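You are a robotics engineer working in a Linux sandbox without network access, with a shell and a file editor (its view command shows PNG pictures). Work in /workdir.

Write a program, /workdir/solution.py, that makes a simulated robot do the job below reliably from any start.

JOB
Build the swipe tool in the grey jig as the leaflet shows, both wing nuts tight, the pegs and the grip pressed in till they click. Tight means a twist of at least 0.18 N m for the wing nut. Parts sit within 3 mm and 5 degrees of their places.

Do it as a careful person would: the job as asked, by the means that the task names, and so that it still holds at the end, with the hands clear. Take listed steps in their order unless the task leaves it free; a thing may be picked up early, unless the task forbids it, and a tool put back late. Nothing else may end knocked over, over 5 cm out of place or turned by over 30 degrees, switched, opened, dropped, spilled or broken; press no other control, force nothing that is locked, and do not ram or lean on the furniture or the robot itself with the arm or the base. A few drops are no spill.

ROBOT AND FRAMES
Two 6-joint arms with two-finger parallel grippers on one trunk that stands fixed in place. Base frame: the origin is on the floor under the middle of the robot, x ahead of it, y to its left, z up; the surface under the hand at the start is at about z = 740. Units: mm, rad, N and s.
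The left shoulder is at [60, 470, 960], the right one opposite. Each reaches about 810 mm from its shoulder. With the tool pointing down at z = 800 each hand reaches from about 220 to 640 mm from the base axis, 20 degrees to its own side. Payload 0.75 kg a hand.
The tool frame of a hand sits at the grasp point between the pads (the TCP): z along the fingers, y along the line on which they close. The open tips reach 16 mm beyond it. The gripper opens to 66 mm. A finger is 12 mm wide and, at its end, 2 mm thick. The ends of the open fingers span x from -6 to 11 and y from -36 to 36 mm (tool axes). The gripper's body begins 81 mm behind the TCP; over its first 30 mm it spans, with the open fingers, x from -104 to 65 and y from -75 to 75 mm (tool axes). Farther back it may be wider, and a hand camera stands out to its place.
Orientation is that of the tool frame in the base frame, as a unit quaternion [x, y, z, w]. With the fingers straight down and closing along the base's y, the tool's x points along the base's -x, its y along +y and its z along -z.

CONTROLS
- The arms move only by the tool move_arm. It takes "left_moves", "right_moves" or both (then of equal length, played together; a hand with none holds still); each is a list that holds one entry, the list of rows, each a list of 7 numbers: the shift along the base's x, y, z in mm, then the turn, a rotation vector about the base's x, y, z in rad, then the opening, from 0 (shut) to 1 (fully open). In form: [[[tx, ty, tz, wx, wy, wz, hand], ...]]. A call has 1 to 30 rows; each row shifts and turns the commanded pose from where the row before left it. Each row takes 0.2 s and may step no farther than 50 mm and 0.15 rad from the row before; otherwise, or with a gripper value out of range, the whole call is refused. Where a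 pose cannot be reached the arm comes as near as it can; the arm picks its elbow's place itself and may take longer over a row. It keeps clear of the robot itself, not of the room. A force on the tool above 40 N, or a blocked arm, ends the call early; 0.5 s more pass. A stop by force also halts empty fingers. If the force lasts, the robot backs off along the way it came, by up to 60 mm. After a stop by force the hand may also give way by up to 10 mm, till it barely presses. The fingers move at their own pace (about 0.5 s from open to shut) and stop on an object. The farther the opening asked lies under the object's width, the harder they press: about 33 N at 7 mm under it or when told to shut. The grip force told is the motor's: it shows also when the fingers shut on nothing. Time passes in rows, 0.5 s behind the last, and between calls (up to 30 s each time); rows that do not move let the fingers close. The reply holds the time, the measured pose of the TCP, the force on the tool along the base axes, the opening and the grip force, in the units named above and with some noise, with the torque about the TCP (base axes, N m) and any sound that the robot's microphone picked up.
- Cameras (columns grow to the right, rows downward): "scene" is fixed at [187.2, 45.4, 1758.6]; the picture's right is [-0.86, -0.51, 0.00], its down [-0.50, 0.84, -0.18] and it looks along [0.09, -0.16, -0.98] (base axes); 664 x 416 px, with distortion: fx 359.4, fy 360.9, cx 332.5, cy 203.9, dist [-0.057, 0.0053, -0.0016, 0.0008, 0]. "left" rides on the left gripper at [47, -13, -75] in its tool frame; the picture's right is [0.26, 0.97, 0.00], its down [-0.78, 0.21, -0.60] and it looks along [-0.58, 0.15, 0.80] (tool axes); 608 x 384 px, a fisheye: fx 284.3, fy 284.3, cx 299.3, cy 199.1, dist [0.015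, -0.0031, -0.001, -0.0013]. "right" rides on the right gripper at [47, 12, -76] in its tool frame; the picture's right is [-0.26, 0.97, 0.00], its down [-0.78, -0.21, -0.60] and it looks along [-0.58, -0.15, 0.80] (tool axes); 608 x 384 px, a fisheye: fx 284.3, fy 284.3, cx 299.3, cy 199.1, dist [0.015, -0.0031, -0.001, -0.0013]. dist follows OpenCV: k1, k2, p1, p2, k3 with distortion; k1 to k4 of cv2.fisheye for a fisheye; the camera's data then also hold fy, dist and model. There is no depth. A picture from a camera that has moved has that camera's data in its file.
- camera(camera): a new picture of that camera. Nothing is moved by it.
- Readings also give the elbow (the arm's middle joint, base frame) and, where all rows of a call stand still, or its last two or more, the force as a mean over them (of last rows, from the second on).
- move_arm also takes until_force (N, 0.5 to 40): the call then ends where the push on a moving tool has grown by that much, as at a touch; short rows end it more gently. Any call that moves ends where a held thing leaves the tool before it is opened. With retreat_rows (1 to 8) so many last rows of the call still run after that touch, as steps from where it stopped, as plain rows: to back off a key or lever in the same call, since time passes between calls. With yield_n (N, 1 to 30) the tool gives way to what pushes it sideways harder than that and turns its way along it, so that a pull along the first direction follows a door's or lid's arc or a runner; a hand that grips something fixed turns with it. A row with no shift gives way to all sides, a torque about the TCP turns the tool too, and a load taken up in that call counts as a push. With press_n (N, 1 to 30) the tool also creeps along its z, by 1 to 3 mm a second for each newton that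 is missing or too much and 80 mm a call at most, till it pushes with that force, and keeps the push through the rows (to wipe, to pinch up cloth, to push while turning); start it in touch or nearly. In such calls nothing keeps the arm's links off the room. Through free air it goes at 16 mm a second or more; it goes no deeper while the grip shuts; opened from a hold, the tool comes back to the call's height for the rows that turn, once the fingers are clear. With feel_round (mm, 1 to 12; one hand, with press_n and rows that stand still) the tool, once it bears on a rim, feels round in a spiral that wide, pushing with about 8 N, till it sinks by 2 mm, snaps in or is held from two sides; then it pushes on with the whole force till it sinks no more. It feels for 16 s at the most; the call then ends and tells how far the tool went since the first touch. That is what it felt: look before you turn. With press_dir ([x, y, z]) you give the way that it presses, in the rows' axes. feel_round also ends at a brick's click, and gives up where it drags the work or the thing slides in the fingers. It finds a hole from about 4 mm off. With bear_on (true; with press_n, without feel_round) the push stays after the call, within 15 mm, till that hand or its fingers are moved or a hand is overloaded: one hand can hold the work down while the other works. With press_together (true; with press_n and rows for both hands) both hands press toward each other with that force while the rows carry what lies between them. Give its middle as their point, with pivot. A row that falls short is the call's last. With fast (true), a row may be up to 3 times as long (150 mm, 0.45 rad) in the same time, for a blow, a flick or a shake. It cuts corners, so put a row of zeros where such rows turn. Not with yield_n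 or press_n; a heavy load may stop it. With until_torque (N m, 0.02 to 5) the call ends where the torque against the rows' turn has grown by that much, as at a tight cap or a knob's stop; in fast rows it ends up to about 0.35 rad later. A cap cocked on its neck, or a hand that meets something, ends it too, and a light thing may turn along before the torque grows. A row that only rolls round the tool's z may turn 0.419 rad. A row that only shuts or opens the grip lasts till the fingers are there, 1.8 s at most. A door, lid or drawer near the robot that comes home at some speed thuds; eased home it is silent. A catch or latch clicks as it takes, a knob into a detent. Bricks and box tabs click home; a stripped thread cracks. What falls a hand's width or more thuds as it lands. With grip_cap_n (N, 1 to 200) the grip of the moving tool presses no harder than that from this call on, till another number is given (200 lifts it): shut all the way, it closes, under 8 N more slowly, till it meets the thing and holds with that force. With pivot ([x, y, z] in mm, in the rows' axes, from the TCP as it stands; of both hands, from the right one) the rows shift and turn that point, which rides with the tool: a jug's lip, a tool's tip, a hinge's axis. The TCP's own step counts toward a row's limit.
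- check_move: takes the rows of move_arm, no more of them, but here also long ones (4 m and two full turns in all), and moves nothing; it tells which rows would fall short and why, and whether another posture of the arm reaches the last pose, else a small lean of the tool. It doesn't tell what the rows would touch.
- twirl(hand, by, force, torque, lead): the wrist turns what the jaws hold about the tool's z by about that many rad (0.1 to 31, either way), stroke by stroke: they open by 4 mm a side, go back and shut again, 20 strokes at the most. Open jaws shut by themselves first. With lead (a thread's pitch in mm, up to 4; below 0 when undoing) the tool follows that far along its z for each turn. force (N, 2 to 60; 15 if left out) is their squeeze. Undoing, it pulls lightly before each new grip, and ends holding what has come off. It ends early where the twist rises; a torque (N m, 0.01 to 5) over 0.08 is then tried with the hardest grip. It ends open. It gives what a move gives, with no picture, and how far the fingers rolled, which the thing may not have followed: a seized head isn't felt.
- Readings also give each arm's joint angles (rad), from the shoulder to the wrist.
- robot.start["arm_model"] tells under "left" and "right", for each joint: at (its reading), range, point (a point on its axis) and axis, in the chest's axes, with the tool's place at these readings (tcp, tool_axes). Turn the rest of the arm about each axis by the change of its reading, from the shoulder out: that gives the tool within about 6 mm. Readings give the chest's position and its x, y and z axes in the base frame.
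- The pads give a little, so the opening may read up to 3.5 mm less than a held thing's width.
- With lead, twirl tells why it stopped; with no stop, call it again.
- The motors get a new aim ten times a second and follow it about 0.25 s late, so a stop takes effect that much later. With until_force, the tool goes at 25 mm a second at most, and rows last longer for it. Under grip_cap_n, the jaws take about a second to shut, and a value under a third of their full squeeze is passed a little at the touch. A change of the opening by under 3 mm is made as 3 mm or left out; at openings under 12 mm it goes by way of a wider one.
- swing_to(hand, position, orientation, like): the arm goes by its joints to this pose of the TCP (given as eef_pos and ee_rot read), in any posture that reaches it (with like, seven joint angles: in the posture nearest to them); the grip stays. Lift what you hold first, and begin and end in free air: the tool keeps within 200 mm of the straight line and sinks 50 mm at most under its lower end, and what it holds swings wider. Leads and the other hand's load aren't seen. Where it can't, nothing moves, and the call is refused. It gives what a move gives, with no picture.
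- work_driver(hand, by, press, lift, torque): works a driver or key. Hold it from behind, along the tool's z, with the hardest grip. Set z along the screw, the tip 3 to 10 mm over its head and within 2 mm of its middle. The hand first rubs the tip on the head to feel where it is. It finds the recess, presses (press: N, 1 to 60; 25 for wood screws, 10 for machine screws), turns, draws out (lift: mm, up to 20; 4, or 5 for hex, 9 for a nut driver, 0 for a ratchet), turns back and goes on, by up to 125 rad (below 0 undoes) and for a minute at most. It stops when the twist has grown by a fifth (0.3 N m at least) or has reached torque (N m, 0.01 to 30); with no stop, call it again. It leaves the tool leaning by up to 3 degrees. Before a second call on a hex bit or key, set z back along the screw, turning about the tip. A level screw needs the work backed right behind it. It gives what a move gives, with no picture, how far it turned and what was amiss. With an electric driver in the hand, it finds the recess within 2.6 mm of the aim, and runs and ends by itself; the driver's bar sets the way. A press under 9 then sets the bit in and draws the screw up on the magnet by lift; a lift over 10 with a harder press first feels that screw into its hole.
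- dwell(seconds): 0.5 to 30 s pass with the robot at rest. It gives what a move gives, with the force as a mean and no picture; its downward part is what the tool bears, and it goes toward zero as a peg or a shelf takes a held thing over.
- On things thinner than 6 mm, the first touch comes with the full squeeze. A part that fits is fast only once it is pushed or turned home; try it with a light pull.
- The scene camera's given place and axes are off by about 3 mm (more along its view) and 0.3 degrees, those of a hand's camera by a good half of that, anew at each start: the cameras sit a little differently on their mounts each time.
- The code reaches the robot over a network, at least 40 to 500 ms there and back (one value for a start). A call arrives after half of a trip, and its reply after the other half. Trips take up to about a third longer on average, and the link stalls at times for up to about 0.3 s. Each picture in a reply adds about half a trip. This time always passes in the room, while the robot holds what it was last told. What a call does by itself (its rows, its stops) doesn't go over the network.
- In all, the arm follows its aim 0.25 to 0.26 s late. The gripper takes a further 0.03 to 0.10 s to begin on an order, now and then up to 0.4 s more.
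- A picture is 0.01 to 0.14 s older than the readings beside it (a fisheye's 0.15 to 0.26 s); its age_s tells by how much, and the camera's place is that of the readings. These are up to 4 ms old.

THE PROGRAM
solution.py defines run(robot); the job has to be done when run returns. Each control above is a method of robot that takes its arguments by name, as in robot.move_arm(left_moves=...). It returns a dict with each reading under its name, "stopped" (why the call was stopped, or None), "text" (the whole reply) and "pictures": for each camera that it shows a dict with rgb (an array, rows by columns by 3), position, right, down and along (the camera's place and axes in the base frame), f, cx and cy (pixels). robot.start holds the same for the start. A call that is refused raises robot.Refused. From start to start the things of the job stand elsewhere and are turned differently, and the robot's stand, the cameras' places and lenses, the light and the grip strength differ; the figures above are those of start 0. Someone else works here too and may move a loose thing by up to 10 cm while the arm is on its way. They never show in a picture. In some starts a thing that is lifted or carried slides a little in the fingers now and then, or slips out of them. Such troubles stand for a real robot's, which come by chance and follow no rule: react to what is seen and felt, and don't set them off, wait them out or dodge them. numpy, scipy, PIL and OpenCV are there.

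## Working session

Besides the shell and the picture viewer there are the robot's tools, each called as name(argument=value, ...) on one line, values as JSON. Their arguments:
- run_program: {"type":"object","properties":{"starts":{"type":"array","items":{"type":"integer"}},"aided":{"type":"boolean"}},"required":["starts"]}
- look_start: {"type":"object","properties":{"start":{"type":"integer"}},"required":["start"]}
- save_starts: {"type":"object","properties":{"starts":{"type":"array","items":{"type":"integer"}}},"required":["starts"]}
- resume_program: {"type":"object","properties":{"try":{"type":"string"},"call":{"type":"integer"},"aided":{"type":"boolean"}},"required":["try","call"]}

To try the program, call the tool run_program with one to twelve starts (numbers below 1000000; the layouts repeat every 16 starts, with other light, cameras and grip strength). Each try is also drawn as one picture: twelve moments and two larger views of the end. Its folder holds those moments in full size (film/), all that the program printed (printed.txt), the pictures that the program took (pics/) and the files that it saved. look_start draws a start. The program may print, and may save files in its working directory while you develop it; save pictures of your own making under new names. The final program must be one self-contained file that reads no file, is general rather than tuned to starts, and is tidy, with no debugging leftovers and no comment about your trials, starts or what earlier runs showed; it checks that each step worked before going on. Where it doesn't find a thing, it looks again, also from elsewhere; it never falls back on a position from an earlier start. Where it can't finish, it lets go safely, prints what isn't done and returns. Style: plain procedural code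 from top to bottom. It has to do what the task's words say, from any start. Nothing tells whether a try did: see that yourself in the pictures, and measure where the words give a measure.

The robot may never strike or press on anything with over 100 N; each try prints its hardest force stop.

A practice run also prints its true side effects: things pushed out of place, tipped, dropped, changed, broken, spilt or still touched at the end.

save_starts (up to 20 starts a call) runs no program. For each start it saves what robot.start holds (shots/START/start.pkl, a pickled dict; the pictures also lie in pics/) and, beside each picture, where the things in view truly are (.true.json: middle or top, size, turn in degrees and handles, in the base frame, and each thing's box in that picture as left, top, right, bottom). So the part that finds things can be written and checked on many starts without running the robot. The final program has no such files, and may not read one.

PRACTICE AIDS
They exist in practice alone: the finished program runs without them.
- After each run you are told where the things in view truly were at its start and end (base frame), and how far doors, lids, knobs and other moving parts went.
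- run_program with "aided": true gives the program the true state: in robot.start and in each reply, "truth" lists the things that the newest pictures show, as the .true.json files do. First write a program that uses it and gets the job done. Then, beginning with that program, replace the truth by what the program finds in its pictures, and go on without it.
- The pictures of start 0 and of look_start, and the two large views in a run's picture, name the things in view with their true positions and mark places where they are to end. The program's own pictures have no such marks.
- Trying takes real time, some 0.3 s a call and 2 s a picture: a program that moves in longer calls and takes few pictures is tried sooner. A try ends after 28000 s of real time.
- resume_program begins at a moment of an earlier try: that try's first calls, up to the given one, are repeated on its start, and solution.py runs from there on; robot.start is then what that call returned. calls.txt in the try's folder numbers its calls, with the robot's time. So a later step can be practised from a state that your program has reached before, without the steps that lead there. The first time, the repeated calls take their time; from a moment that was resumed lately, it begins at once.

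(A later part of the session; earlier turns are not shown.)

```bash
cd /workdir/dev; cat src/50_move.py src/80_nut.py
```

```text
# ---------------------------------------------------------------- getting about without collisions

TABLE_TOP = make_shape([box((-2000, 2000), (-2000, 2000), (TABLE - 500, TABLE))])
ROBOT_STAND = make_shape([box((-2000, 170), (-2000, 2000), (0, 870))])


def where(part):
    return tool(part.holder) @ part.in_hand if part.holder else part.pose


def middle(part):
    return apply(where(part), part.kind.middle)


def fixtures():
    jig = [(JIG, jig_pose()), (PLATE, jig_pose()), (PADDLE, paddle_pose())] if world.jig_found else []
    return jig + [(thing.shape, thing.pose) for thing in world.furniture]


def obstacles(but=None):
    parts = [(part.shape, part.pose) for part in world.parts if not part.holder and part is not but]
    return [(TABLE_TOP, np.eye(4)), (ROBOT_STAND, np.eye(4))] + fixtures() + parts


def distance(points, things):
    """Distance of each point from the nearest box of the things, up to 40 mm."""
    flat = np.ascontiguousarray(points.reshape(-1, 3).T, np.float32)
    result = np.full(flat.shape[1], 40.0)
    for shape, T in things:
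        local = np.float32(T[:3, :3].T) @ (flat - np.float32(T[:3, 3:]))
        for centre, half in np.float32(shape.boxes)[..., None]:
            beyond = abs(local - centre) - half
            near = np.flatnonzero(beyond.max(0) < 40)
            beyond = beyond[:, near]
            result[near] = np.minimum(result[near], np.linalg.norm(beyond.clip(0), axis=0) + beyond.max(0).clip(None, 0))
    return result.reshape(points.shape[:-1])


def clearance(tools, opening, things, load=np.zeros((0, 3))):
    """Room to spare round the hand, and the points of its load, at each of the tool poses."""
    points = np.vstack([FINGER_POINTS, FINGER_POINTS * (1, -1, 1), BODY_POINTS, load])
    side = np.r_[np.repeat([0.5, -0.5], len(FINGER_POINTS)), np.zeros(len(BODY_POINTS) + len(load))]
    need = 0.05 * (FINGERTIP[2] - points[:, 2]) * (np.arange(len(points)) < len(points) - len(load))
    points = points + (np.reshape(opening, (-1, 1)) * side)[..., None] * Y
    return (distance(points @ tools[:, :3, :3].swapaxes(1, 2) + tools[:, None, :3, 3], things) - need).min(1)


def ease(arm, tools, opening, things):
    """How comfortably the arm takes each tool pose, and gets there from above; below zero it cannot."""
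    result = 40 * np.minimum(reach(arm, tools), reach(arm, raised(tools, 30)) + 0.05)
    result[(result < 0) | (tools[:, 2, 2] > -0.48)] = -np.inf
    reached, opening = result > 0, np.broadcast_to(opening, result.shape)
    for chunk in np.array_split(np.flatnonzero(reached), 1 + reached.sum() // 1000) if reached.any() else ():
        result[chunk] = np.minimum(result[chunk], 2 * clearance(tools[chunk], opening[chunk], things))
    return result


def load_points(arm):
    """Points of the held part, and of the circle that it may sweep if it dangles."""
    if not arm.held:
        return np.zeros((0, 3))
    return np.vstack([apply(arm.held.in_hand, arm.held.shape.edges[::4, :3]), PAD + arm.held.dangle * spins(15, Y)[:, :3, 0]])


def find_way(arm, T):
    """Joint angles that swing the arm to the tool pose T, raised and drawn in as far as is needed."""
    start, goal, things, best = true_angles(arm), angles_for(arm, T), obstacles(), (-10, None)
    for lift, pull in ((0, 0), (0.06, 0), (0.14, 0), (0.14, 0.3), (0.28, 0), (0.28, 0.4), (0.4, 0.8), (0.1, 0.8)):
        detour = np.array([0, -lift - 0.6 * pull, pull, 0, 0, 0])
        stops = [start, start + detour, goal + detour, goal] if lift else [start, goal]
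        path = np.vstack([sweep(a, b) for a, b in zip(stops, stops[1:])])
        room = clearance(np.array([tool_at(arm, a) for a in [start, *path]]), arm.width, things, load_points(arm))
        spare = room.min() - min(14, room[0] - 0.5, room[-1] - 0.5)
        if len(room) > 8:
            spare = min(spare, room[3:-3].min() - 14)
        if spare > best[0]:
            best = spare, path
        if spare >= 0:
            break
    return best[1]


def travel(arm, T, aside=False):
    """Brings the tool to T, with the other arm out of the way."""
    for other in world.arms:
        if other is not arm and not other.parked and not aside:
            park(other)
    path = find_way(arm, T)
    if path is None:
        raise Failed(f"the {arm.name} arm finds no free way")
    arm.bias, arm.landings, arm.parked = np.zeros(6), 0, aside
    drive(arm, path)


def gaze(arm, point, R, distance):
    """Tool pose of orientation R whose camera has the point in the free part of its picture."""
    lens = lens_in_hand(arm)
    return pose(R, point - R @ apply(lens, distance * unit(np.array([0, -0.3, 1]))))


def park(arm):
    travel(arm, pose(facing(0), (330, arm.side * 450, 980)), aside=True)


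def outward(arm, point):
    return bearing(point - arm.shoulder)
# ---------------------------------------------------------------- tightening a wing nut

FORK, FORK_LEAD, FORK_POINT, FORK_LEVEL = 19.0, 44.0, FINGERTIP + Z, 9.0
SNUG, TIGHT = 0.17, 0.38


def on_stud(seat, height, yaw=0):
    return paddle_pose() @ shift(*seat.place[:2, 3], height) @ spin(Z, yaw)


def orbits(part, seat):
    """For each arm and slant: tool poses all round the hand's own axis, with the half-open fingers like a fork
    astride the nut, and how far the wrist can roll on from each."""
    found, things = [], obstacles(part)
    for arm in world.arms:
        heading = outward(arm, middle(part)) - bearing(paddle_pose()[:, 0])
        for lean, aside in [(0, 0)] + [(lean, aside) for lean in range(4, 37, 4) for aside in (-30, 0, 30)]:
            grasps = pose(facing(heading + aside, lean), FORK_LEVEL * Z) @ spins(5) @ shift(*-FORK_POINT)
            tools = paddle_pose() @ seat.place @ grasps
            angles, fine = angles_for(arm, tools), ease(arm, tools, FORK, things) > 1.5
            onward = fine & np.roll(fine, -1) & (abs(angles - np.roll(angles, -1, 0)).max(1) < 0.3)
            found.append(Record(arm=arm, grasps=grasps, cost=2 * lean + 150 * max(0.9 - angles[:, 2].mean(), 0) ** 2,
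                                spans=5 * np.array([np.r_[np.roll(onward, -k), False].argmin() for k in range(72)])))
    return found


def plan_stroke(part, options, wanted):
    """The cheapest stroke that turns the nut about as far as wanted. The lead is the angle between the closing line
    and the wings: the fingers come down between the wings, and meet them when the lead has shrunk."""
    best = Record(worth=-np.inf)
    for option in options:
        leads = (bearing(option.grasps[:, :2, 1].T) - bearing((inv(paddle_pose()) @ part.pose)[:, 1])) % 180
        progress = np.minimum(option.spans + FORK_LEAD - leads, wanted)
        worth = 80 * progress / wanted - option.cost - 0.3 * abs(leads - 85) - 25 * (option.arm is not part.seen_by)
        worth[(abs(leads - 90) > 25) | (progress < 40)] = -np.inf
        k = worth.argmax()
        if worth[k] > best.worth:
            idle = leads[k] - FORK_LEAD
            best = Record(worth=worth[k], arm=option.arm, grasp=option.grasps[k], idle=idle, span=idle + progress[k])
    if best.worth == -np.inf:
        raise Failed("no hand can turn the wing nut any farther")
    return best


def steer(arm, target, roll=0.0):
    """Rolls the wrist, while its other joints and the shoulder draw the fork to the target; returns the miss."""
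    T, aim, joints = tool(arm), nominal_angles(arm, arm.command), [1, 3, 4]
    here = apply(T, FORK_POINT)
    wanted = 0.6 * (target - here) + here - apply(T @ spin(Z, roll), FORK_POINT)
    aim[joints] += np.linalg.solve(jacobian(arm, here)[:3, joints], wanted)
    aim[5] += np.radians(roll)
    send(arm, [nominal_pose(arm, aim)] * 3)
    report_steer(arm, target, roll)  # DBG
    return apply(tool(arm), FORK_POINT) - target


def turn_nut(part, seat, stroke, snug):
    """One stroke, cut short when the nut is tight or the fork strays or slips; returns the highest torque and the
    nut's expected turn."""
    arm, T = stroke.arm, on_stud(seat, height(part, seat)) @ stroke.grasp
    target, turned, torque, peak = apply(T, FORK_POINT), 0, 0, 0
    set_fingers(arm, FORK)
    travel(arm, raised(T, 28))
    drive(arm, line(arm, tool(arm), raised(T, 16), 5), learn=False)
    for step in range(7):
        miss = steer(arm, target)
        if miss[2] < 1.2 or step > 1 and miss[2] > 6:
            break
    while turned < stroke.span and torque < TIGHT and np.linalg.norm(miss) < 5.5 and (peak < 0.22 or torque > peak - 0.13):
        step = min(12 if snug or peak > SNUG else 20, stroke.span - turned)
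        miss, turned = steer(arm, target, step), turned + step
        torque = -np.array(world.reply[arm.name + "_torque"]) @ tool(arm)[:3, 2]
        peak = max(peak, torque)
    report_stroke(stroke, turned, torque, miss)  # DBG
    set_fingers(arm, FORK + 8)
    send(arm, [arm.command @ spin(Z, -15)])
    drive(arm, line(arm, tool(arm), tool(arm) @ shift(0, 0, -30), 10), learn=False)
    part.seen_by = arm
    return peak, max(turned - stroke.idle, 0)


def see_nut(part, seat, turned):
    """Finds how the nut stands after a turn by about so much; returns how far it has truly turned."""
    def yaw(T):
        return bearing((inv(paddle_pose()) @ T)[:, 0])

    before, level = yaw(part.pose), height(part, seat)
    unsettle_paddle()
    set_fingers(part.seen_by, 50)
    view = look(part.seen_by)
    guesses = [on_stud(seat, level - turned / 360, before - turned + more) for more in range(-36, 73, 4)]
    found = max((judge([view], NUT, fit([view], NUT, T, doubt(T, 0.5, 0.5, 0.3, 5))) for T in guesses), key=lambda found: found.merit)
    report_nut(part, view, found, turned, before)  # DBG
    part.pose = found.pose
    if found.match < 0.14 and not (locate(part, part.seen_by) and engaged(part, seat)):
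        raise Failed("the wing nut is not to be seen on its stud")
    turned, seen = turned + wrap(before - yaw(part.pose) - turned, 180), height(part, seat)
    part.pose = on_stud(seat, max(0.7 * (level - turned / 360) + 0.3 * seen, seat.place[2, 3]), yaw(part.pose))
    return turned


def tighten(part, seat):
    """Turns the nut stroke by stroke, until it is down on the bar and has stood the torque, or again and again nearly so."""
    options, best, stalls = orbits(part, seat), 0, 0
    for _ in range(40):
        torque, turned = turn_nut(part, seat, plan_stroke(part, options, 70 if best > SNUG else 270), best > SNUG)
        stalls = stalls + 1 if abs(see_nut(part, seat, turned)) < 15 else 0
        best = max(torque, best * (stalls > 0)) * (height(part, seat) < seat.place[2, 3] + 0.8)
        if best >= TIGHT - 0.04 * min(stalls, 2):
            part.fast = True
            return
    raise Failed("the wing nut does not get tight")
```

```bash
cd /workdir/dev; cat src/60_grasp.py src/61_seats.py src/62_stock.py
```

```text
# ---------------------------------------------------------------- ways to hold each kind of part

def grasp_at(point, heading, lean, depth=4.2):
    """Tool pose, in a part's frame, that has the point between the pads, so deep behind their tips."""
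    R = facing(heading, lean)
    return pose(R, point - R @ (FINGERTIP - depth * Z))


def reaching(point, heading, lean, below):
    """Such a grasp whose lowest corner reaches so far below the point."""
    return grasp_at(point, heading, lean, (below - 5 * abs(np.sin(np.radians(lean)))) / np.cos(np.radians(lean)))


def make_grasps(rows):
    """Rows of tool pose, width between the pads, and cost."""
    poses, widths, costs = map(np.array, zip(*rows))
    return Record(poses=poses, widths=widths, costs=costs)


def strip_grasps(shape, heft):
    """By the long edges; off the middle the weight twists the grip, and on a flat top little edge is left."""
    (x, _, z), (half, _, _) = shape.boxes[0]
    return make_grasps((reaching((x, y, z), heading, lean, z + under), 2 * half + 1.8,
                        heft * abs(y) + (under < 0) * 8 / z + abs(lean) / 100)
                       for y in (0, -12, 12, -26, 26, -38, 38) for heading in (90, -90) for lean in range(-45, 56, 5)
                       for under in (4.5, -0.4))


def all_round(point, width):
    """Grasps that close along one line, from every side round it."""
    return [(grasp_at(point, heading, lean), width, 0) for heading in (0, 180) for lean in range(-180, 180, 5)]


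def grip_grasps():
    """By the flanks from above or below, or by the top and between the pins where it lies on a flank."""
    return make_grasps((shift(0, 0, 7) @ spin(X, roll) @ reaching((x, 0, 0), heading, lean, below), 14 if roll % 180 else 26,
                        abs(x) / 10 + abs(lean) / 50 + (5 - below) / 3)
                       for roll in (0, 90, 180, 270) for x in ([0] if roll else (0, -20, 20, -34, 34))
                       for heading in (0, 180) for lean in range(-50, 51, 10) for below in (4, 1.5))


def make_kind(name, shape, stands_out, levels, rests, lies=(), twins=(np.eye(4),), grasps=None, force=200, tips=(),
              middle=None):
    """Stands_out: a measure that is high on it in pictures. Levels: heights at which its outline is sought.
    Rests: how it lies on a flat top, the handiest way first; tips: slants from which it falls back to that.
    Lies: how else it may be found. Twins: turns that leave it looking the same."""
    points = np.vstack(shape.solids)
    seen = shape.edges[:, :3]
    middle = (seen.min(0) + seen.max(0)) / 2 if middle is None else np.array(middle)
    levers = np.sqrt((np.cross((seen - middle)[:, None], np.eye(3)) ** 2).sum(2).mean(0))
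    return Record(name=name, shape=shape, stands_out=stands_out, levels=levels, grasps=grasps, force=force, points=points,
                  middle=middle, levers=levers, long=np.ptp(seen, axis=0).max() > 60, along=np.eye(3)[levers.argmin()],
                  rests=rests, tips=[np.eye(4), *tips],
                  lies=np.array([*rests, *lies]) @ shift(*-middle),
                  twins=shift(*middle) @ np.array(twins) @ shift(*-middle))


def plain(kind, T):
    """The twin of a pose that is most like the kind's resting poses."""
    twins = T @ kind.twins
    return twins[np.argmax(2 * twins[:, 2, 2] - twins[:, 2, 0])]


def spins(step, axis=Z):
    return np.array([spin(axis, degrees) for degrees in range(0, 360, step)])


def tinted(hue, tolerance, reach, darkest=0.2, brightest=3):
    """A measure of how much of a colour lies round each point of a picture."""
    def measure(colours):
        level = colours.mean(-1)
        off = np.linalg.norm(colours / (3 * level[..., None] + 1e-6) - np.divide(hue, sum(hue)), axis=-1)
        return blur(np.float32(np.exp(-0.5 * (off / tolerance) ** 2) * (level > darkest) * (level < brightest)), reach)
    return measure


def relief(colours):
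    """Brightness of small uncoloured spots against their surroundings."""
    light = (100 * np.log(colours.mean(-1).clip(0.08, 2)) + 180).clip(0, 255).astype(np.uint8)
    return (np.float32(light) - cv2.medianBlur(light, 25)).clip(-25, 25) * tinted((1, 1, 1), 0.06, 0.3)(colours)


def glinting(colours):
    return blur(abs(relief(colours)), 4.5)


def light_in_shade(colours):
    return blur(relief(colours).clip(0), 3) * blur(-relief(colours).clip(None, 0), 6)


UPRIGHT, LYING = np.eye(4), spin(Y, 90)
LEAFLET_KIND = make_kind("leaflet", LEAFLET, tinted((1, 1, 1), 0.05, 10), [7], [spin(Y, 36)])
LEAFLET_KIND.lies = np.array([shift(0, 0, -7) @ spin(Y, 36)])
BLOCK_KIND = make_kind("parts block", BLOCK, tinted((1, 0.8, 0.55), 0.05, 25), [14], [UPRIGHT])
SHEET_KIND = make_kind("sheet", SHEET, tinted((1, 0.33, 0.6), 0.1, 8), [7, 21], [UPRIGHT], [], spins(180, X),
                       strip_grasps(SHEET, 0.08), 10)
RUBBER_KIND = make_kind("rubber strip", RUBBER, tinted((1, 1, 1), 0.06, 4, 0, 0.36), [7, 21], [UPRIGHT], [], spins(180, X),
                        strip_grasps(RUBBER, 0.05), 15)
BAR_KIND = make_kind("clamp bar", BAR, tinted((1, 1, 1), 0.07, 4, 0.36), [7, 28], [UPRIGHT], [], spins(180, X),
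                     strip_grasps(BAR, 0.25))
NUT_KIND = make_kind("wing nut", NUT, glinting, [7, 14, 21, 28], [UPRIGHT, LYING], [spin(Y, 65), spin(Y, 115)], spins(180),
                     make_grasps(all_round((0, 0, 13), 32)), 20, [spin(Y, tip) for tip in (-20, 20, -34, 34)])
PEG_KIND = make_kind("peg", PEG, light_in_shade, [7, 14, 21, 28], [LYING], [spin(Y, tip) for tip in (0, 70, 110, 180)], spins(2),
                     make_grasps(all_round((0, 0, 14), 14)), middle=(0, 0, 11))
GRIP_KIND = make_kind("grip", GRIP, tinted((0.33, 1, 1), 0.09, 6, 0.15), [14, 28], [UPRIGHT],
                      [spin(X, tip) for tip in (-35, 35, -90, 90, 180)], spins(180), grip_grasps(),
                      tips=[spin(axis, tip * way) for axis, tip in ((X, 34), (X, 56), (Y, 80)) for way in (-1, 1)],
                      middle=(0, 0, 7))
# ---------------------------------------------------------------- the leaflet's steps

def make_seat(name, kind, place, entry, release, turns, joints=((0, 0, 0),), snaps=False):
    """Place: in the paddle's frame. Entry, release: heights at which the part first touches, and is let go.
    Turns: ways round that it may go in. Joints: points of the part that have to match the paddle."""
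    return Record(name=name, kind=kind, place=shift(*place), entry=entry, release=release, joints=joints, snaps=snaps,
                  goals=shift(*place[:2], release) @ turns)


HOLES = ((0, -STUD, 0), (0, STUD, 0))
SEATS = [make_seat("sheet", SHEET_KIND, (0, 0, 0), STUD_TOP, 8, np.array([spin(Y, -tip) for tip in (0, 3, 6)]), (*HOLES, (30, 0, 0))),
         make_seat("rubber strip", RUBBER_KIND, (0, 0, 2), STUD_TOP, 10, spins(180), HOLES),
         make_seat("clamp bar", BAR_KIND, (0, 0, 5), STUD_TOP, 13, spins(180), HOLES),
         make_seat("first wing nut", NUT_KIND, (0, -STUD, 11), STUD_TOP, 18, spins(10)),
         make_seat("second wing nut", NUT_KIND, (0, STUD, 11), STUD_TOP, 18, spins(10)),
         make_seat("first peg", PEG_KIND, (0, -PEG_HOLE, 0), 7.6, 2, spins(10), snaps=True),
         make_seat("second peg", PEG_KIND, (0, PEG_HOLE, 0), 7.6, 2, spins(10), snaps=True),
         make_seat("grip", GRIP_KIND, (np.mean(GRIP_HOLES), 0, 0), 8, 2, spins(180), ((-32, 0, 0), (32, 0, 0)), True)]


def joints(part, seat):
    return apply(inv(paddle_pose()) @ where(part), seat.joints)


def height(part, seat):
    return joints(part, seat)[:, 2].max()


def engaged(part, seat):
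    """Whether the part is on its studs or in its holes, if not yet home."""
    off = np.linalg.norm((joints(part, seat)[:, None] - apply(seat.place, seat.joints))[..., :2], axis=-1)
    return off.min(1).max() < 6 and height(part, seat) < seat.release + 3.5 and where(part)[2, 2] > 0.9
# ---------------------------------------------------------------- finding the things on the table

GROUND, SCALE = np.array([(-260, -520), (330, 520)]), 1.25


def overhead(level):
    """The survey's views merged as seen from above, so high over the table: edge field and colours."""
    if level in world.layers:
        return world.layers[level]
    points = grid(*(jig_pose()[:2, 3] + GROUND), TABLE + level, SCALE)
    total, weights = np.zeros(points.shape[:2] + (5,), np.float32), np.full(points.shape[:2] + (1,), 1e-4, np.float32)
    for view in world.views:
        eye = view.pose[:3, 3]
        near = np.ix_(abs(points[:, 0, 1] - eye[1]) < 260, abs(points[0, :, 0] - eye[0]) < 260)
        colours, valid = plan_view(view, points[near])
        for thing in world.furniture:
            if thing.shape is LEAFLET:
                valid[valid] = ~hidden(points[near][valid], eye, LEAFLET, thing.pose, 0)
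        if valid.sum() > 500:
            weight = np.float32(valid * unit(eye - points[near])[..., 2] ** 6)[..., None]
            total[near] += weight * np.dstack([edge_field(colours, valid, 0.01), balanced(colours, valid)])
            weights[near] += weight
    world.layers[level] = Record(points=points, field=total[..., :2] / (weights + 0.02), colours=total[..., 2:] / weights)
    return world.layers[level]


def outline_stencil(kind, T):
    """Edge field of the kind as seen from above, for correlating."""
    E = kind.shape.edges[outlining(kind.shape.edges, apply(inv(T), 1e4 * Z))]
    cells, (u, v, _) = apply(T, E[:, :3])[:, :2] / SCALE, (E[:, 3:6] @ T[:3, :3].T).T
    half = int(abs(cells).max()) + 1
    stencil = np.zeros((2 * half + 1, 2 * half + 1, 2), np.float32)
    np.add.at(stencil, tuple((cells[:, ::-1].round().astype(int) + half).T), np.c_[v * v - u * u, -2 * u * v])
    return stencil / len(E)


def likely_places(kind, count):
    """Where the merged views look most like the kind: poses of its middle, and their scores."""
    step = np.degrees((4 if kind.long else 2) / kind.levers.max())
    headings = np.arange(-25, 25, step) if kind is LEAFLET_KIND else np.arange(0, 180 if kind.long else 360, step)
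    best, merit = np.zeros(overhead(7).field.shape), 0
    for level in kind.levels:
        layer = overhead(level)
        weight = np.float32(kind.stands_out(layer.colours) * allowed(kind, layer.points))
        field = cv2.split(ridges(layer.field, 1.5 if kind.long else 0.7))
        for T in kind.lies[:len(kind.rests)]:
            for heading in headings:
                stencil = cv2.split(outline_stencil(kind, spin(Z, heading) @ T))
                score = weight * sum(cv2.filter2D(a, -1, b) for a, b in zip(field, stencil))
                best[score > merit], merit = (level, heading), np.maximum(merit, score)
    if not kind.long:
        merit -= np.maximum(*[cv2.morphologyEx(merit, cv2.MORPH_OPEN, np.ones(size)) for size in ((1, 45), (45, 1))])
    places = []
    for _ in range(count):
        cell = np.unravel_index(merit.argmax(), merit.shape)
        places.append((shift(*layer.points[cell][:2], TABLE + best[cell][0]) @ spin(Z, best[cell][1]), merit[cell]))
        merit[np.linalg.norm(layer.points - layer.points[cell], axis=-1) < 16] = -1
    return places


def allowed(kind, points):
    """Where the middle of such a thing can be: the leaflet behind the jig, the block beside it, a part on something."""
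    if kind is LEAFLET_KIND:
        return apply(inv(jig_pose()), points)[..., 0] > 40
    if kind.grasps is None:
        return distance(points * (1, 1, 0) + TABLE * Z, fixtures()) > 30
    room = distance(points, obstacles())
    return room > -3 if kind.long else (room > 2) & (room < 12)


def best_views(point, count):
    """The survey's nearest and steepest views of a point."""
    def shows(view):
        uv = pixels(view, point)
        return in_frame(view, uv, 25) and free_pixels(view)[int(uv[1]), int(uv[0])]

    views = sorted(world.views, key=lambda view: np.linalg.norm((view.pose[:3, 3] - point) * (1, 1, 0.6)))
    views = list(filter(shows, views))[:count]
    for view in views:
        view.covers = covers(view)
    return views


def spread_of(kind, reach, turning):
    return np.diag(np.r_[reach, reach, reach, np.minimum(turning, reach / kind.levers)])


def resting(kind, point):
    """Odds for poses of a small part near the point: it rests on something, but neither in it nor on the leaflet."""
    things = [(shape, T) for shape, T in obstacles() if shape is not kind.shape and distance(point, [(shape, T)]) < 40]
    leaflet = [(shape, T) for shape, T in things if shape is LEAFLET]
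    points = kind.shape.edges[::len(kind.shape.edges) // 40, :3]

    def odds(poses):
        placed = points @ poses[..., :3, :3].swapaxes(-1, -2) + poses[..., None, :3, 3]
        room = np.maximum(distance(placed, things), -10 * (points[:, 2] > -0.5)).min(-1)  # a pin may be in a hole
        misfit = (abs(room - 0.4) - 1.8).clip(0)
        return np.exp(-(misfit / 3) ** 2) * (distance(placed.mean(-2), leaflet) > 12)
    return odds if kind.grasps and not kind.long else lambda poses: 1


def seek(kind, place, views, count=12000):
    """Best fit of the kind, however it lies, with its middle near the place."""
    turns, spread = spins(15), spread_of(kind, 3.5, 0.17)
    if kind is LEAFLET_KIND:
        turns, spread = np.array([shift(0, y, 0) for y in range(-200, 201, 10)]), spread * (1, 2, 1, 0.3, 0.3, 1)
    elif kind.long:
        slides = range(-21, 22, 7) if kind.grasps else [0]
        turns = np.vstack([spins(180) @ shift(*kind.along * slide) for slide in slides])
    return search(views, kind.shape, (place @ turns[:, None] @ kind.lies).reshape(-1, 4, 4), spread, count,
                  resting(kind, place[:3, 3]))


def find(kind):
    """What may be things of the kind in the survey's views, the likeliest first."""
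    leads = []
    for place, score in likely_places(kind, 4 if kind.long else 14):
        views = best_views(place[:3, 3], 8 if kind.long else 4)
        if views:
            found = seek(kind, place, views, 6000)
            leads.append(Record(kind=kind, shape=kind.shape, pose=plain(kind, found.pose), merit=found.merit,
                                rank=found.merit * max(score, 0) ** 0.4, holder=None, seat=None, fast=False))
    return sorted(leads, key=lambda lead: -(lead.merit if kind.long else lead.rank))
```

```bash
cd /workdir/dev; cat src/64_locate.py src/65_plan.py src/70_carry.py
```

```text
SURE = 1.4


def pinpoint(kind, guess, views):
    """Best fit of the kind at the guess, or lying any other way close by; a belief over 1 means that it is there."""
    best = search(views, kind.shape, guess[None], spread_of(kind, 1.5, 0.1), 2000, resting(kind, guess[:3, 3]))
    for _ in range(2):
        place = shift(*apply(best.pose, kind.middle)) @ spin(Z, bearing(best.pose[:, 0]))
        best = max(best, seek(kind, place, views), key=lambda found: found.merit)
    best.belief = min(best.match / 0.12, best.merit / np.sqrt(1.2 * len(views)), (best.share / 0.53) ** 2)
    best.belief *= 0.8 ** sum(np.linalg.norm(apply(best.pose, kind.middle) - point) < 10 for point in world.blanks)
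    return best


def locate(part, arm=None):
    """Takes close-ups of where the part is thought to be, more of them in doubt; tells whether it is there."""
    kind, part.seen_by = part.kind, arm or nearest_arm(middle(part))
    views, best = [], Record(pose=part.pose)
    for yaws in ((0, -65, 65), (125, 30, -125)):
        views += close_ups(part.seen_by, apply(best.pose, kind.middle), 150 if kind.long else 115, yaws)
        if not views:
            return False
        best = pinpoint(kind, best.pose, views)
        report_locate(part, best, views)  # DBG
        if not 0.75 < best.belief < SURE:
            break
    if best.belief > 1:
        part.pose, part.belief = plain(kind, best.pose), best.belief
    return best.belief > 1


def gather(kind):
    """Adds what is missing of a kind to the stock, where the survey shows it and close-ups bear it out."""
    def is_new(lead):
        return all(np.linalg.norm(middle(lead) - middle(part)) > 12 for part in world.parts)

    missing, found = sum(seat.kind is kind for seat in SEATS) - sum(part.kind is kind for part in world.parts), []
    for lead in find(kind)[:3 + 2 * missing]:
        if sum(part.belief > SURE for part in found) < missing and is_new(lead) and locate(lead) and is_new(lead):
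            found.append(lead)
            world.parts.append(lead)
    found.sort(key=lambda part: -part.belief)
    world.parts = [part for part in world.parts if part not in found[missing:]]
    return found[:missing]


def take_stock():
    """Surveys the table and finds the leaflet, the block, the parts, and the rest that the strips lie on."""
    survey(apply(jig_pose(), (-30, 0, 0)), 140, 3)
    world.furniture = [lead for lead in find(LEAFLET_KIND)[:1] if lead.merit > 3.5] or world.furniture
    world.layers = {}
    world.furniture += [lead for lead in find(BLOCK_KIND)[:1] if lead.merit > 4]
    strips = [part for kind in (SHEET_KIND, RUBBER_KIND, BAR_KIND) for part in gather(kind) if part.pose[2, 3] > TABLE + 15]
    if strips:
        centre = np.mean([middle(part) for part in strips], 0)
        T = shift(*centre[:2], TABLE) @ spin(Z, bearing(strips[0].pose[:, 1]))
        found = fit(best_views(centre, 8), REST, T, doubt(T, 5, 0.3, 0.2, 1))
        world.furniture.append(Record(shape=REST, pose=found.pose, holder=None))
    for kind in (GRIP_KIND, NUT_KIND, PEG_KIND):
        gather(kind)


def hunt(kind, last_seen=None):
    """Looks for a missing part with new pictures: round where it was last seen, then all over the table."""
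    everywhere = apply(jig_pose(), (-30, 0, 0)) + world.dice.uniform(-40, 40, 3)
    for area in [(last_seen, 85, 1), (everywhere, 120, 4)][last_seen is None:]:
        world.views = []
        survey(*area)
        for part in gather(kind):
            return part
    world.blanks = []
    raise Failed(f"a {kind.name} is nowhere to be seen")


def confirm(part):
    """The part, located anew wherever it has got to."""
    if locate(part):
        return part
    world.parts.remove(part)
    return hunt(part.kind, middle(part))
# ---------------------------------------------------------------- planning a part's way to its seat

def hold_costs(arm, part, places, grasps, room, graze=0.0):
    """Cost of holding the part at each place by each grasp, with the fingers opened by so much room."""
    tools = places[:, None] @ grasps.poses
    openings = np.tile(np.minimum(grasps.widths + room, FULL_OPEN), len(places))
    comfort = ease(arm, tools.reshape(-1, 4, 4), openings, obstacles(part)).reshape(tools.shape[:2])
    cost = 3 / (1 + comfort.clip(0)) - 2 * comfort.clip(None, 0) + 3 * abs(tools[..., 2, 1])
    cost += 4 * (1 + tools[..., 2, 2]) ** 2
    for T in world.misses:
        cost += 4 * np.exp(-(((tools - T) * (2, 2, 2, 0.07)) ** 2).sum((2, 3)))
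    return np.where(comfort > -graze, cost, np.inf)


def either_hand(part, *question):
    return np.array([hold_costs(arm, part, *question) for arm in world.arms])


def best_few(grasps, costs, count):
    """The grasps of least cost for either hand, and those costs."""
    few = costs.min((0, 1)).argsort()[:np.clip((costs.min((0, 1)) < 100).sum(), 1, count)]
    return Record(poses=grasps.poses[few], widths=grasps.widths[few]), costs[..., few]


def grounded(kind, T):
    """An attitude as a pose that has the kind's middle over the origin, and its lowest point at zero."""
    return shift(*-apply(T, kind.middle)[:2], -apply(T, kind.points)[:, 2].min()) @ T


def staging_spots(part, attitude):
    """Free spots to lay the part down between two grasps: on the jig, or on the table round it."""
    spots = [(x, y, PLATE_TOP) for x in (-70, -100) for y in (-62, 62)] + [(x, y, JIG_FOOT) for x in (-120, -40) for y in (-170, 170)]
    if np.ptp(part.kind.points[:, 1]) > 100:
        spots.append((-90, 0, 0))
    spots = jig_pose() @ np.array([shift(*spot) @ spin(Z, yaw) for spot in spots for yaw in range(0, 360, 15)])
    places = spots @ grounded(part.kind, attitude)
    points = part.kind.shape.edges[::4, :3] @ places[:, :3, :3].swapaxes(1, 2) + places[:, None, :3, 3]
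    room = distance(points + 6 * Z, obstacles(part)).min(1)
    return spots[room >= min(5, room.max())]


def staging_places(part, attitude):
    return staging_spots(part, attitude) @ grounded(part.kind, attitude)


def purchase(part, grasps):
    """For each grasp, how far the widest of what lies between the fingers is well within the pads' outline (0 to 1)."""
    points = np.float32(part.shape.edges[::1 + len(part.shape.edges) // 400, :3])
    x, y, z = np.moveaxis((points - np.float32(grasps[:, None, :3, 3])) @ np.float32(grasps[:, :3, :3]), -1, 0)
    x0, x1 = [np.interp(z, FINGER_SECTIONS[:, 0], FINGER_SECTIONS[:, k]) for k in (1, 2)]
    inside = np.minimum(FINGERTIP[2] - z, np.minimum(x - x0, x1 - x))
    spans = np.array([np.where(inside > margin, y, -99).max(1) - np.where(inside > margin, y, 99).min(1)
                      for margin in (-3, 0, 1.5, 3)]).clip(0)
    return spans[1:].mean(0) / (spans[0] + 1e-6)


def loose_grasps(part):
    """Grasps from any side and at any depth, which leave it to the part to settle between the pads."""
    points, middle, axes = apply(part.pose, part.kind.points), apply(part.pose, part.kind.middle), part.pose[:3, :3].T
    low, top, rows = points[:, 2].min(), points[:, 2].max(), []
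    for skew in range(0, 360, 10):
        heading = bearing(axes[abs(axes[:, 2]).argmin()]) + skew
        along, across = turn(Z, heading).T[:2]
        width, length = 2 * abs((points - middle) @ across).max(), np.ptp(points @ along)
        rows += [(inv(part.pose) @ reaching(middle + side * along, heading, lean, middle[2] - level), width,
                  1.5 + abs(wrap(skew, 90)) / 25 + abs(lean) / 30 + abs(side) / 8 + (level - low) / 5 + 100 * (width > 60))
                 for lean in range(-40, 51, 10) for side in length * np.array([0, -0.2, 0.2, -0.4, 0.4])
                 for level in np.arange(low + 0.8, max(top - 7, low + 1), 3.5) if width < 60 or skew == 0]
    grasps = make_grasps(rows)
    grasps.costs += 15 * (1 - purchase(part, grasps.poses))
    return grasps


def slants(places):
    """Cost of each place's slant, against the most upright one."""
    slant = np.linalg.norm(places[:, 2, :2], axis=1, keepdims=True)
    return 40 * (slant - slant.min())


def best_place(arm, places):
    """The place that suits the way in which the arm's part now sits in the fingers."""
    grasp = make_grasps([(inv(arm.held.in_hand), arm.width, 0)])
    costs = hold_costs(arm, arm.held, places, grasp, 6, 2) + slants(places)
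    if costs.min() == np.inf:
        raise Failed(f"the {arm.held.kind.name} sits badly in the fingers")
    return places[costs.argmin()]


def cheapest(costs, places, grasps, **marks):
    """The move of least cost from a table by arm, place and grasp."""
    a, place, g = np.unravel_index(costs.argmin(), costs.shape)
    return Record(cost=costs.min(), arm=world.arms[a], place=places[place], grasp=grasps.poses[g], width=grasps.widths[g], **marks)


def plan(part, goals):
    """Next move: straight to a goal if one grasp serves for it, else to a place from where one does."""
    kind = part.kind
    start = either_hand(part, part.pose[None], kind.grasps, 10, 1) + kind.grasps.costs
    if kind is NUT_KIND and part.pose[2, 2] < 0.8:
        start += np.inf  # a lying nut rolls between the pads, so it is stood up first
    finish = either_hand(part, goals, kind.grasps, 6) + slants(goals)
    moves = [cheapest(start + finish, goals, kind.grasps, final=True, loose=False)]
    if moves[0].cost > 5:
        loose = loose_grasps(part)
        takes = [(*best_few(kind.grasps, start, 300), False),
                 (*best_few(loose, either_hand(part, part.pose[None], loose, 6, 4) + loose.costs, 80), True)]
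        last, finish = best_few(kind.grasps, finish.min(1, keepdims=True) + kind.grasps.costs, 30)
        for attitude, tips, toll in ((kind.rests[0], kind.tips, 2.5), (part.pose, kind.tips[:1], 7)):
            spots = staging_spots(part, attitude)
            onward = (either_hand(part, spots @ grounded(kind, attitude), last, 10, 1) + finish).min((0, 2)).clip(0, 15)
            for tip in tips:
                places, risk = spots @ grounded(kind, tip @ attitude), angle(tip[:3, 2], Z) / 25
                moves += [cheapest(start + either_hand(part, places, grasps, 10, 2) + onward[:, None] + risk + toll,
                                   places, grasps, final=False, loose=is_loose) for grasps, start, is_loose in takes]
    move = min(moves, key=lambda move: move.cost)
    if move.cost > 100:
        raise Failed(f"no hand can take the {kind.name} where it lies")
    return move
# ---------------------------------------------------------------- picking up and putting down

HOVER = 16.0


def scatter(T, across, up, tilt, yaw):
    """Spread of a pose as columns of own-frame twists, from its spreads in the base frame (mm, degrees)."""
    return np.kron(np.eye(2), T[:3, :3].T) * np.r_[across, across, up, np.radians([tilt, tilt, yaw])]


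def doubt(T, *spreads):
    return scatter(T, *spreads) @ scatter(T, *spreads).T


def way_out(T):
    """Upwards within the plane of the pads."""
    return unit(Z - T[2, 1] * T[:3, 1])


def back_out(arm, height=35):
    T = tool(arm)
    drive(arm, line(arm, T, shift(*way_out(T) * height) @ T, 12), learn=False)


def refit(view, shape, guess, narrow, wide):
    """Fits a shape in one view: within the narrow spread of the guess, unless it has clearly shifted farther."""
    near = judge([view], shape, fit([view], shape, guess, narrow @ narrow.T))
    far = search([view], shape, guess[None], wide, 6000)
    near.shifted, far.shifted = False, True
    apart = np.subtract(*[pixels(view, apply(found.pose, shape.edges[:, :3])) for found in (near, far)])
    return far if far.merit > 1.2 * near.merit + 0.25 and np.linalg.norm(apart, axis=1).mean() > 3.5 else near


def see_in_hand(arm):
    """Finds how the held part sits in the fingers, from the hand's own picture."""
    part, view = arm.held, look(arm)
    about_pads = adjoint(inv(part.grasped) @ shift(*PAD))
    wobble, swing = 0.15 if part.kind is NUT_KIND else 0.015, 0.1 if part.kind.long else 0.2
    found = refit(view, part.shape, view.tool @ part.grasped, about_pads * (0.7, 0.5, 0.7, 0.015, 0.04, 0.015),
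                  about_pads * (2.5, 0.4, 2.5, wobble, swing, wobble))
    report_hand(part, view, found)  # DBG
    part.in_hand = inv(view.tool) @ found.pose
    if found.shifted:
        part.grasped, part.slid = part.in_hand, True


def grasp(part, move):
    """Closes the fingers on the part, after a last look at it from just above."""
    arm, up = move.arm, way_out(part.pose @ move.grasp)
    world.misses.append(part.pose @ move.grasp)
    set_fingers(arm, move.width + (7 if move.loose else 11))
    travel(arm, shift(*up * (HOVER + 14)) @ part.pose @ move.grasp)
    land(arm, shift(*up * HOVER) @ part.pose @ move.grasp, tolerance=2, tries=2)
    view = look(arm)
    found = refit(view, part.shape, part.pose, scatter(part.pose, 0.8, 0.5, 1, 1.5), scatter(part.pose, 3, 0.3, 0.5, 4))
    report_hover(part, view, found)  # DBG
    if found.match < (0.18 if found.shifted else 0.06):
        world.blanks.append(middle(part))
        raise Failed(f"the {part.kind.name} is not where it was")
    part.pose = found.pose
    T = part.pose @ move.grasp
    land(arm, shift(*up * HOVER) @ T, tolerance=0.8, tries=4)
    afloat = np.clip(distance(apply(part.pose, part.kind.points), obstacles(part)).min(), 0, 2)
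    sink(arm, (tool(arm) - T)[:3, 3] @ up + 1.5 + afloat * (not part.kind.long), 8, up)
    print('   at grasp', gap(tool(arm), T) * [1, 1, 1, 57, 57, 57])  # DBG
    width = set_fingers(arm, 0, part.kind.force, rows=7)
    print('   width', width, 'of', round(move.width, 1))  # DBG
    if width < 1:
        world.blanks.append(middle(part))
    if width < (1 if part.kind is NUT_KIND else 10) or not move.loose and not -4.5 < width - move.width < 2:
        raise Failed(f"the fingers have not got the {part.kind.name} properly")
    world.misses.pop()
    part.grasped, part.holder, arm.held = inv(tool(arm)) @ part.pose, arm, part
    part.grasped[1, 3] = inv(move.grasp)[1, 3]
    part.in_hand, part.slid = part.grasped, False
    part.dangle = move.loose * np.linalg.norm(apply(part.in_hand, part.kind.points) - PAD, axis=1).max() * part.kind.long


def take(part, goals):
    """Picks the part up for its next move towards the goals."""
    move = plan(part, goals)
    if move.arm is not part.seen_by and locate(part, move.arm):
        move = plan(part, goals)
    report_plan(part, move)  # DBG
    grasp(part, move)
    back_out(move.arm, 35 + part.dangle)
    if not move.loose:
        see_in_hand(move.arm)
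    return move


def let_go(arm):
    part = arm.held
    if part:
        part.pose, part.holder, arm.held = plain(part.kind, where(part)), None, None
    set_fingers(arm, arm.width + 11)
    back_out(arm)


def put_down(arm, place):
    part = arm.held
    T = place @ inv(part.in_hand)
    travel(arm, raised(T, 30 + part.dangle))
    land(arm, raised(T, 10), tolerance=1.5, tries=3)
    sink(arm, (where(part) - place)[2, 3] - 1)
    feel_down(arm, 12)
    sink(arm, -2)
    print('   put', gap(where(part), place) * [1, 1, 1, 57, 57, 57])  # DBG
    let_go(arm)


def recover():
    """After a mishap: lays down what is still held, and gets the hands open and up."""
    for arm in world.arms:
        part = arm.held
        send(arm, [arm.command] * 4)
        if part and arm.width > 1 and not any(seat.kind is part.kind and engaged(part, seat) for seat in SEATS):
            try:
                back_out(arm)
                put_down(arm, best_place(arm, staging_places(part, where(part))))
            except Failed:
                let_go(arm)
        elif not arm.parked:
            let_go(arm)
```

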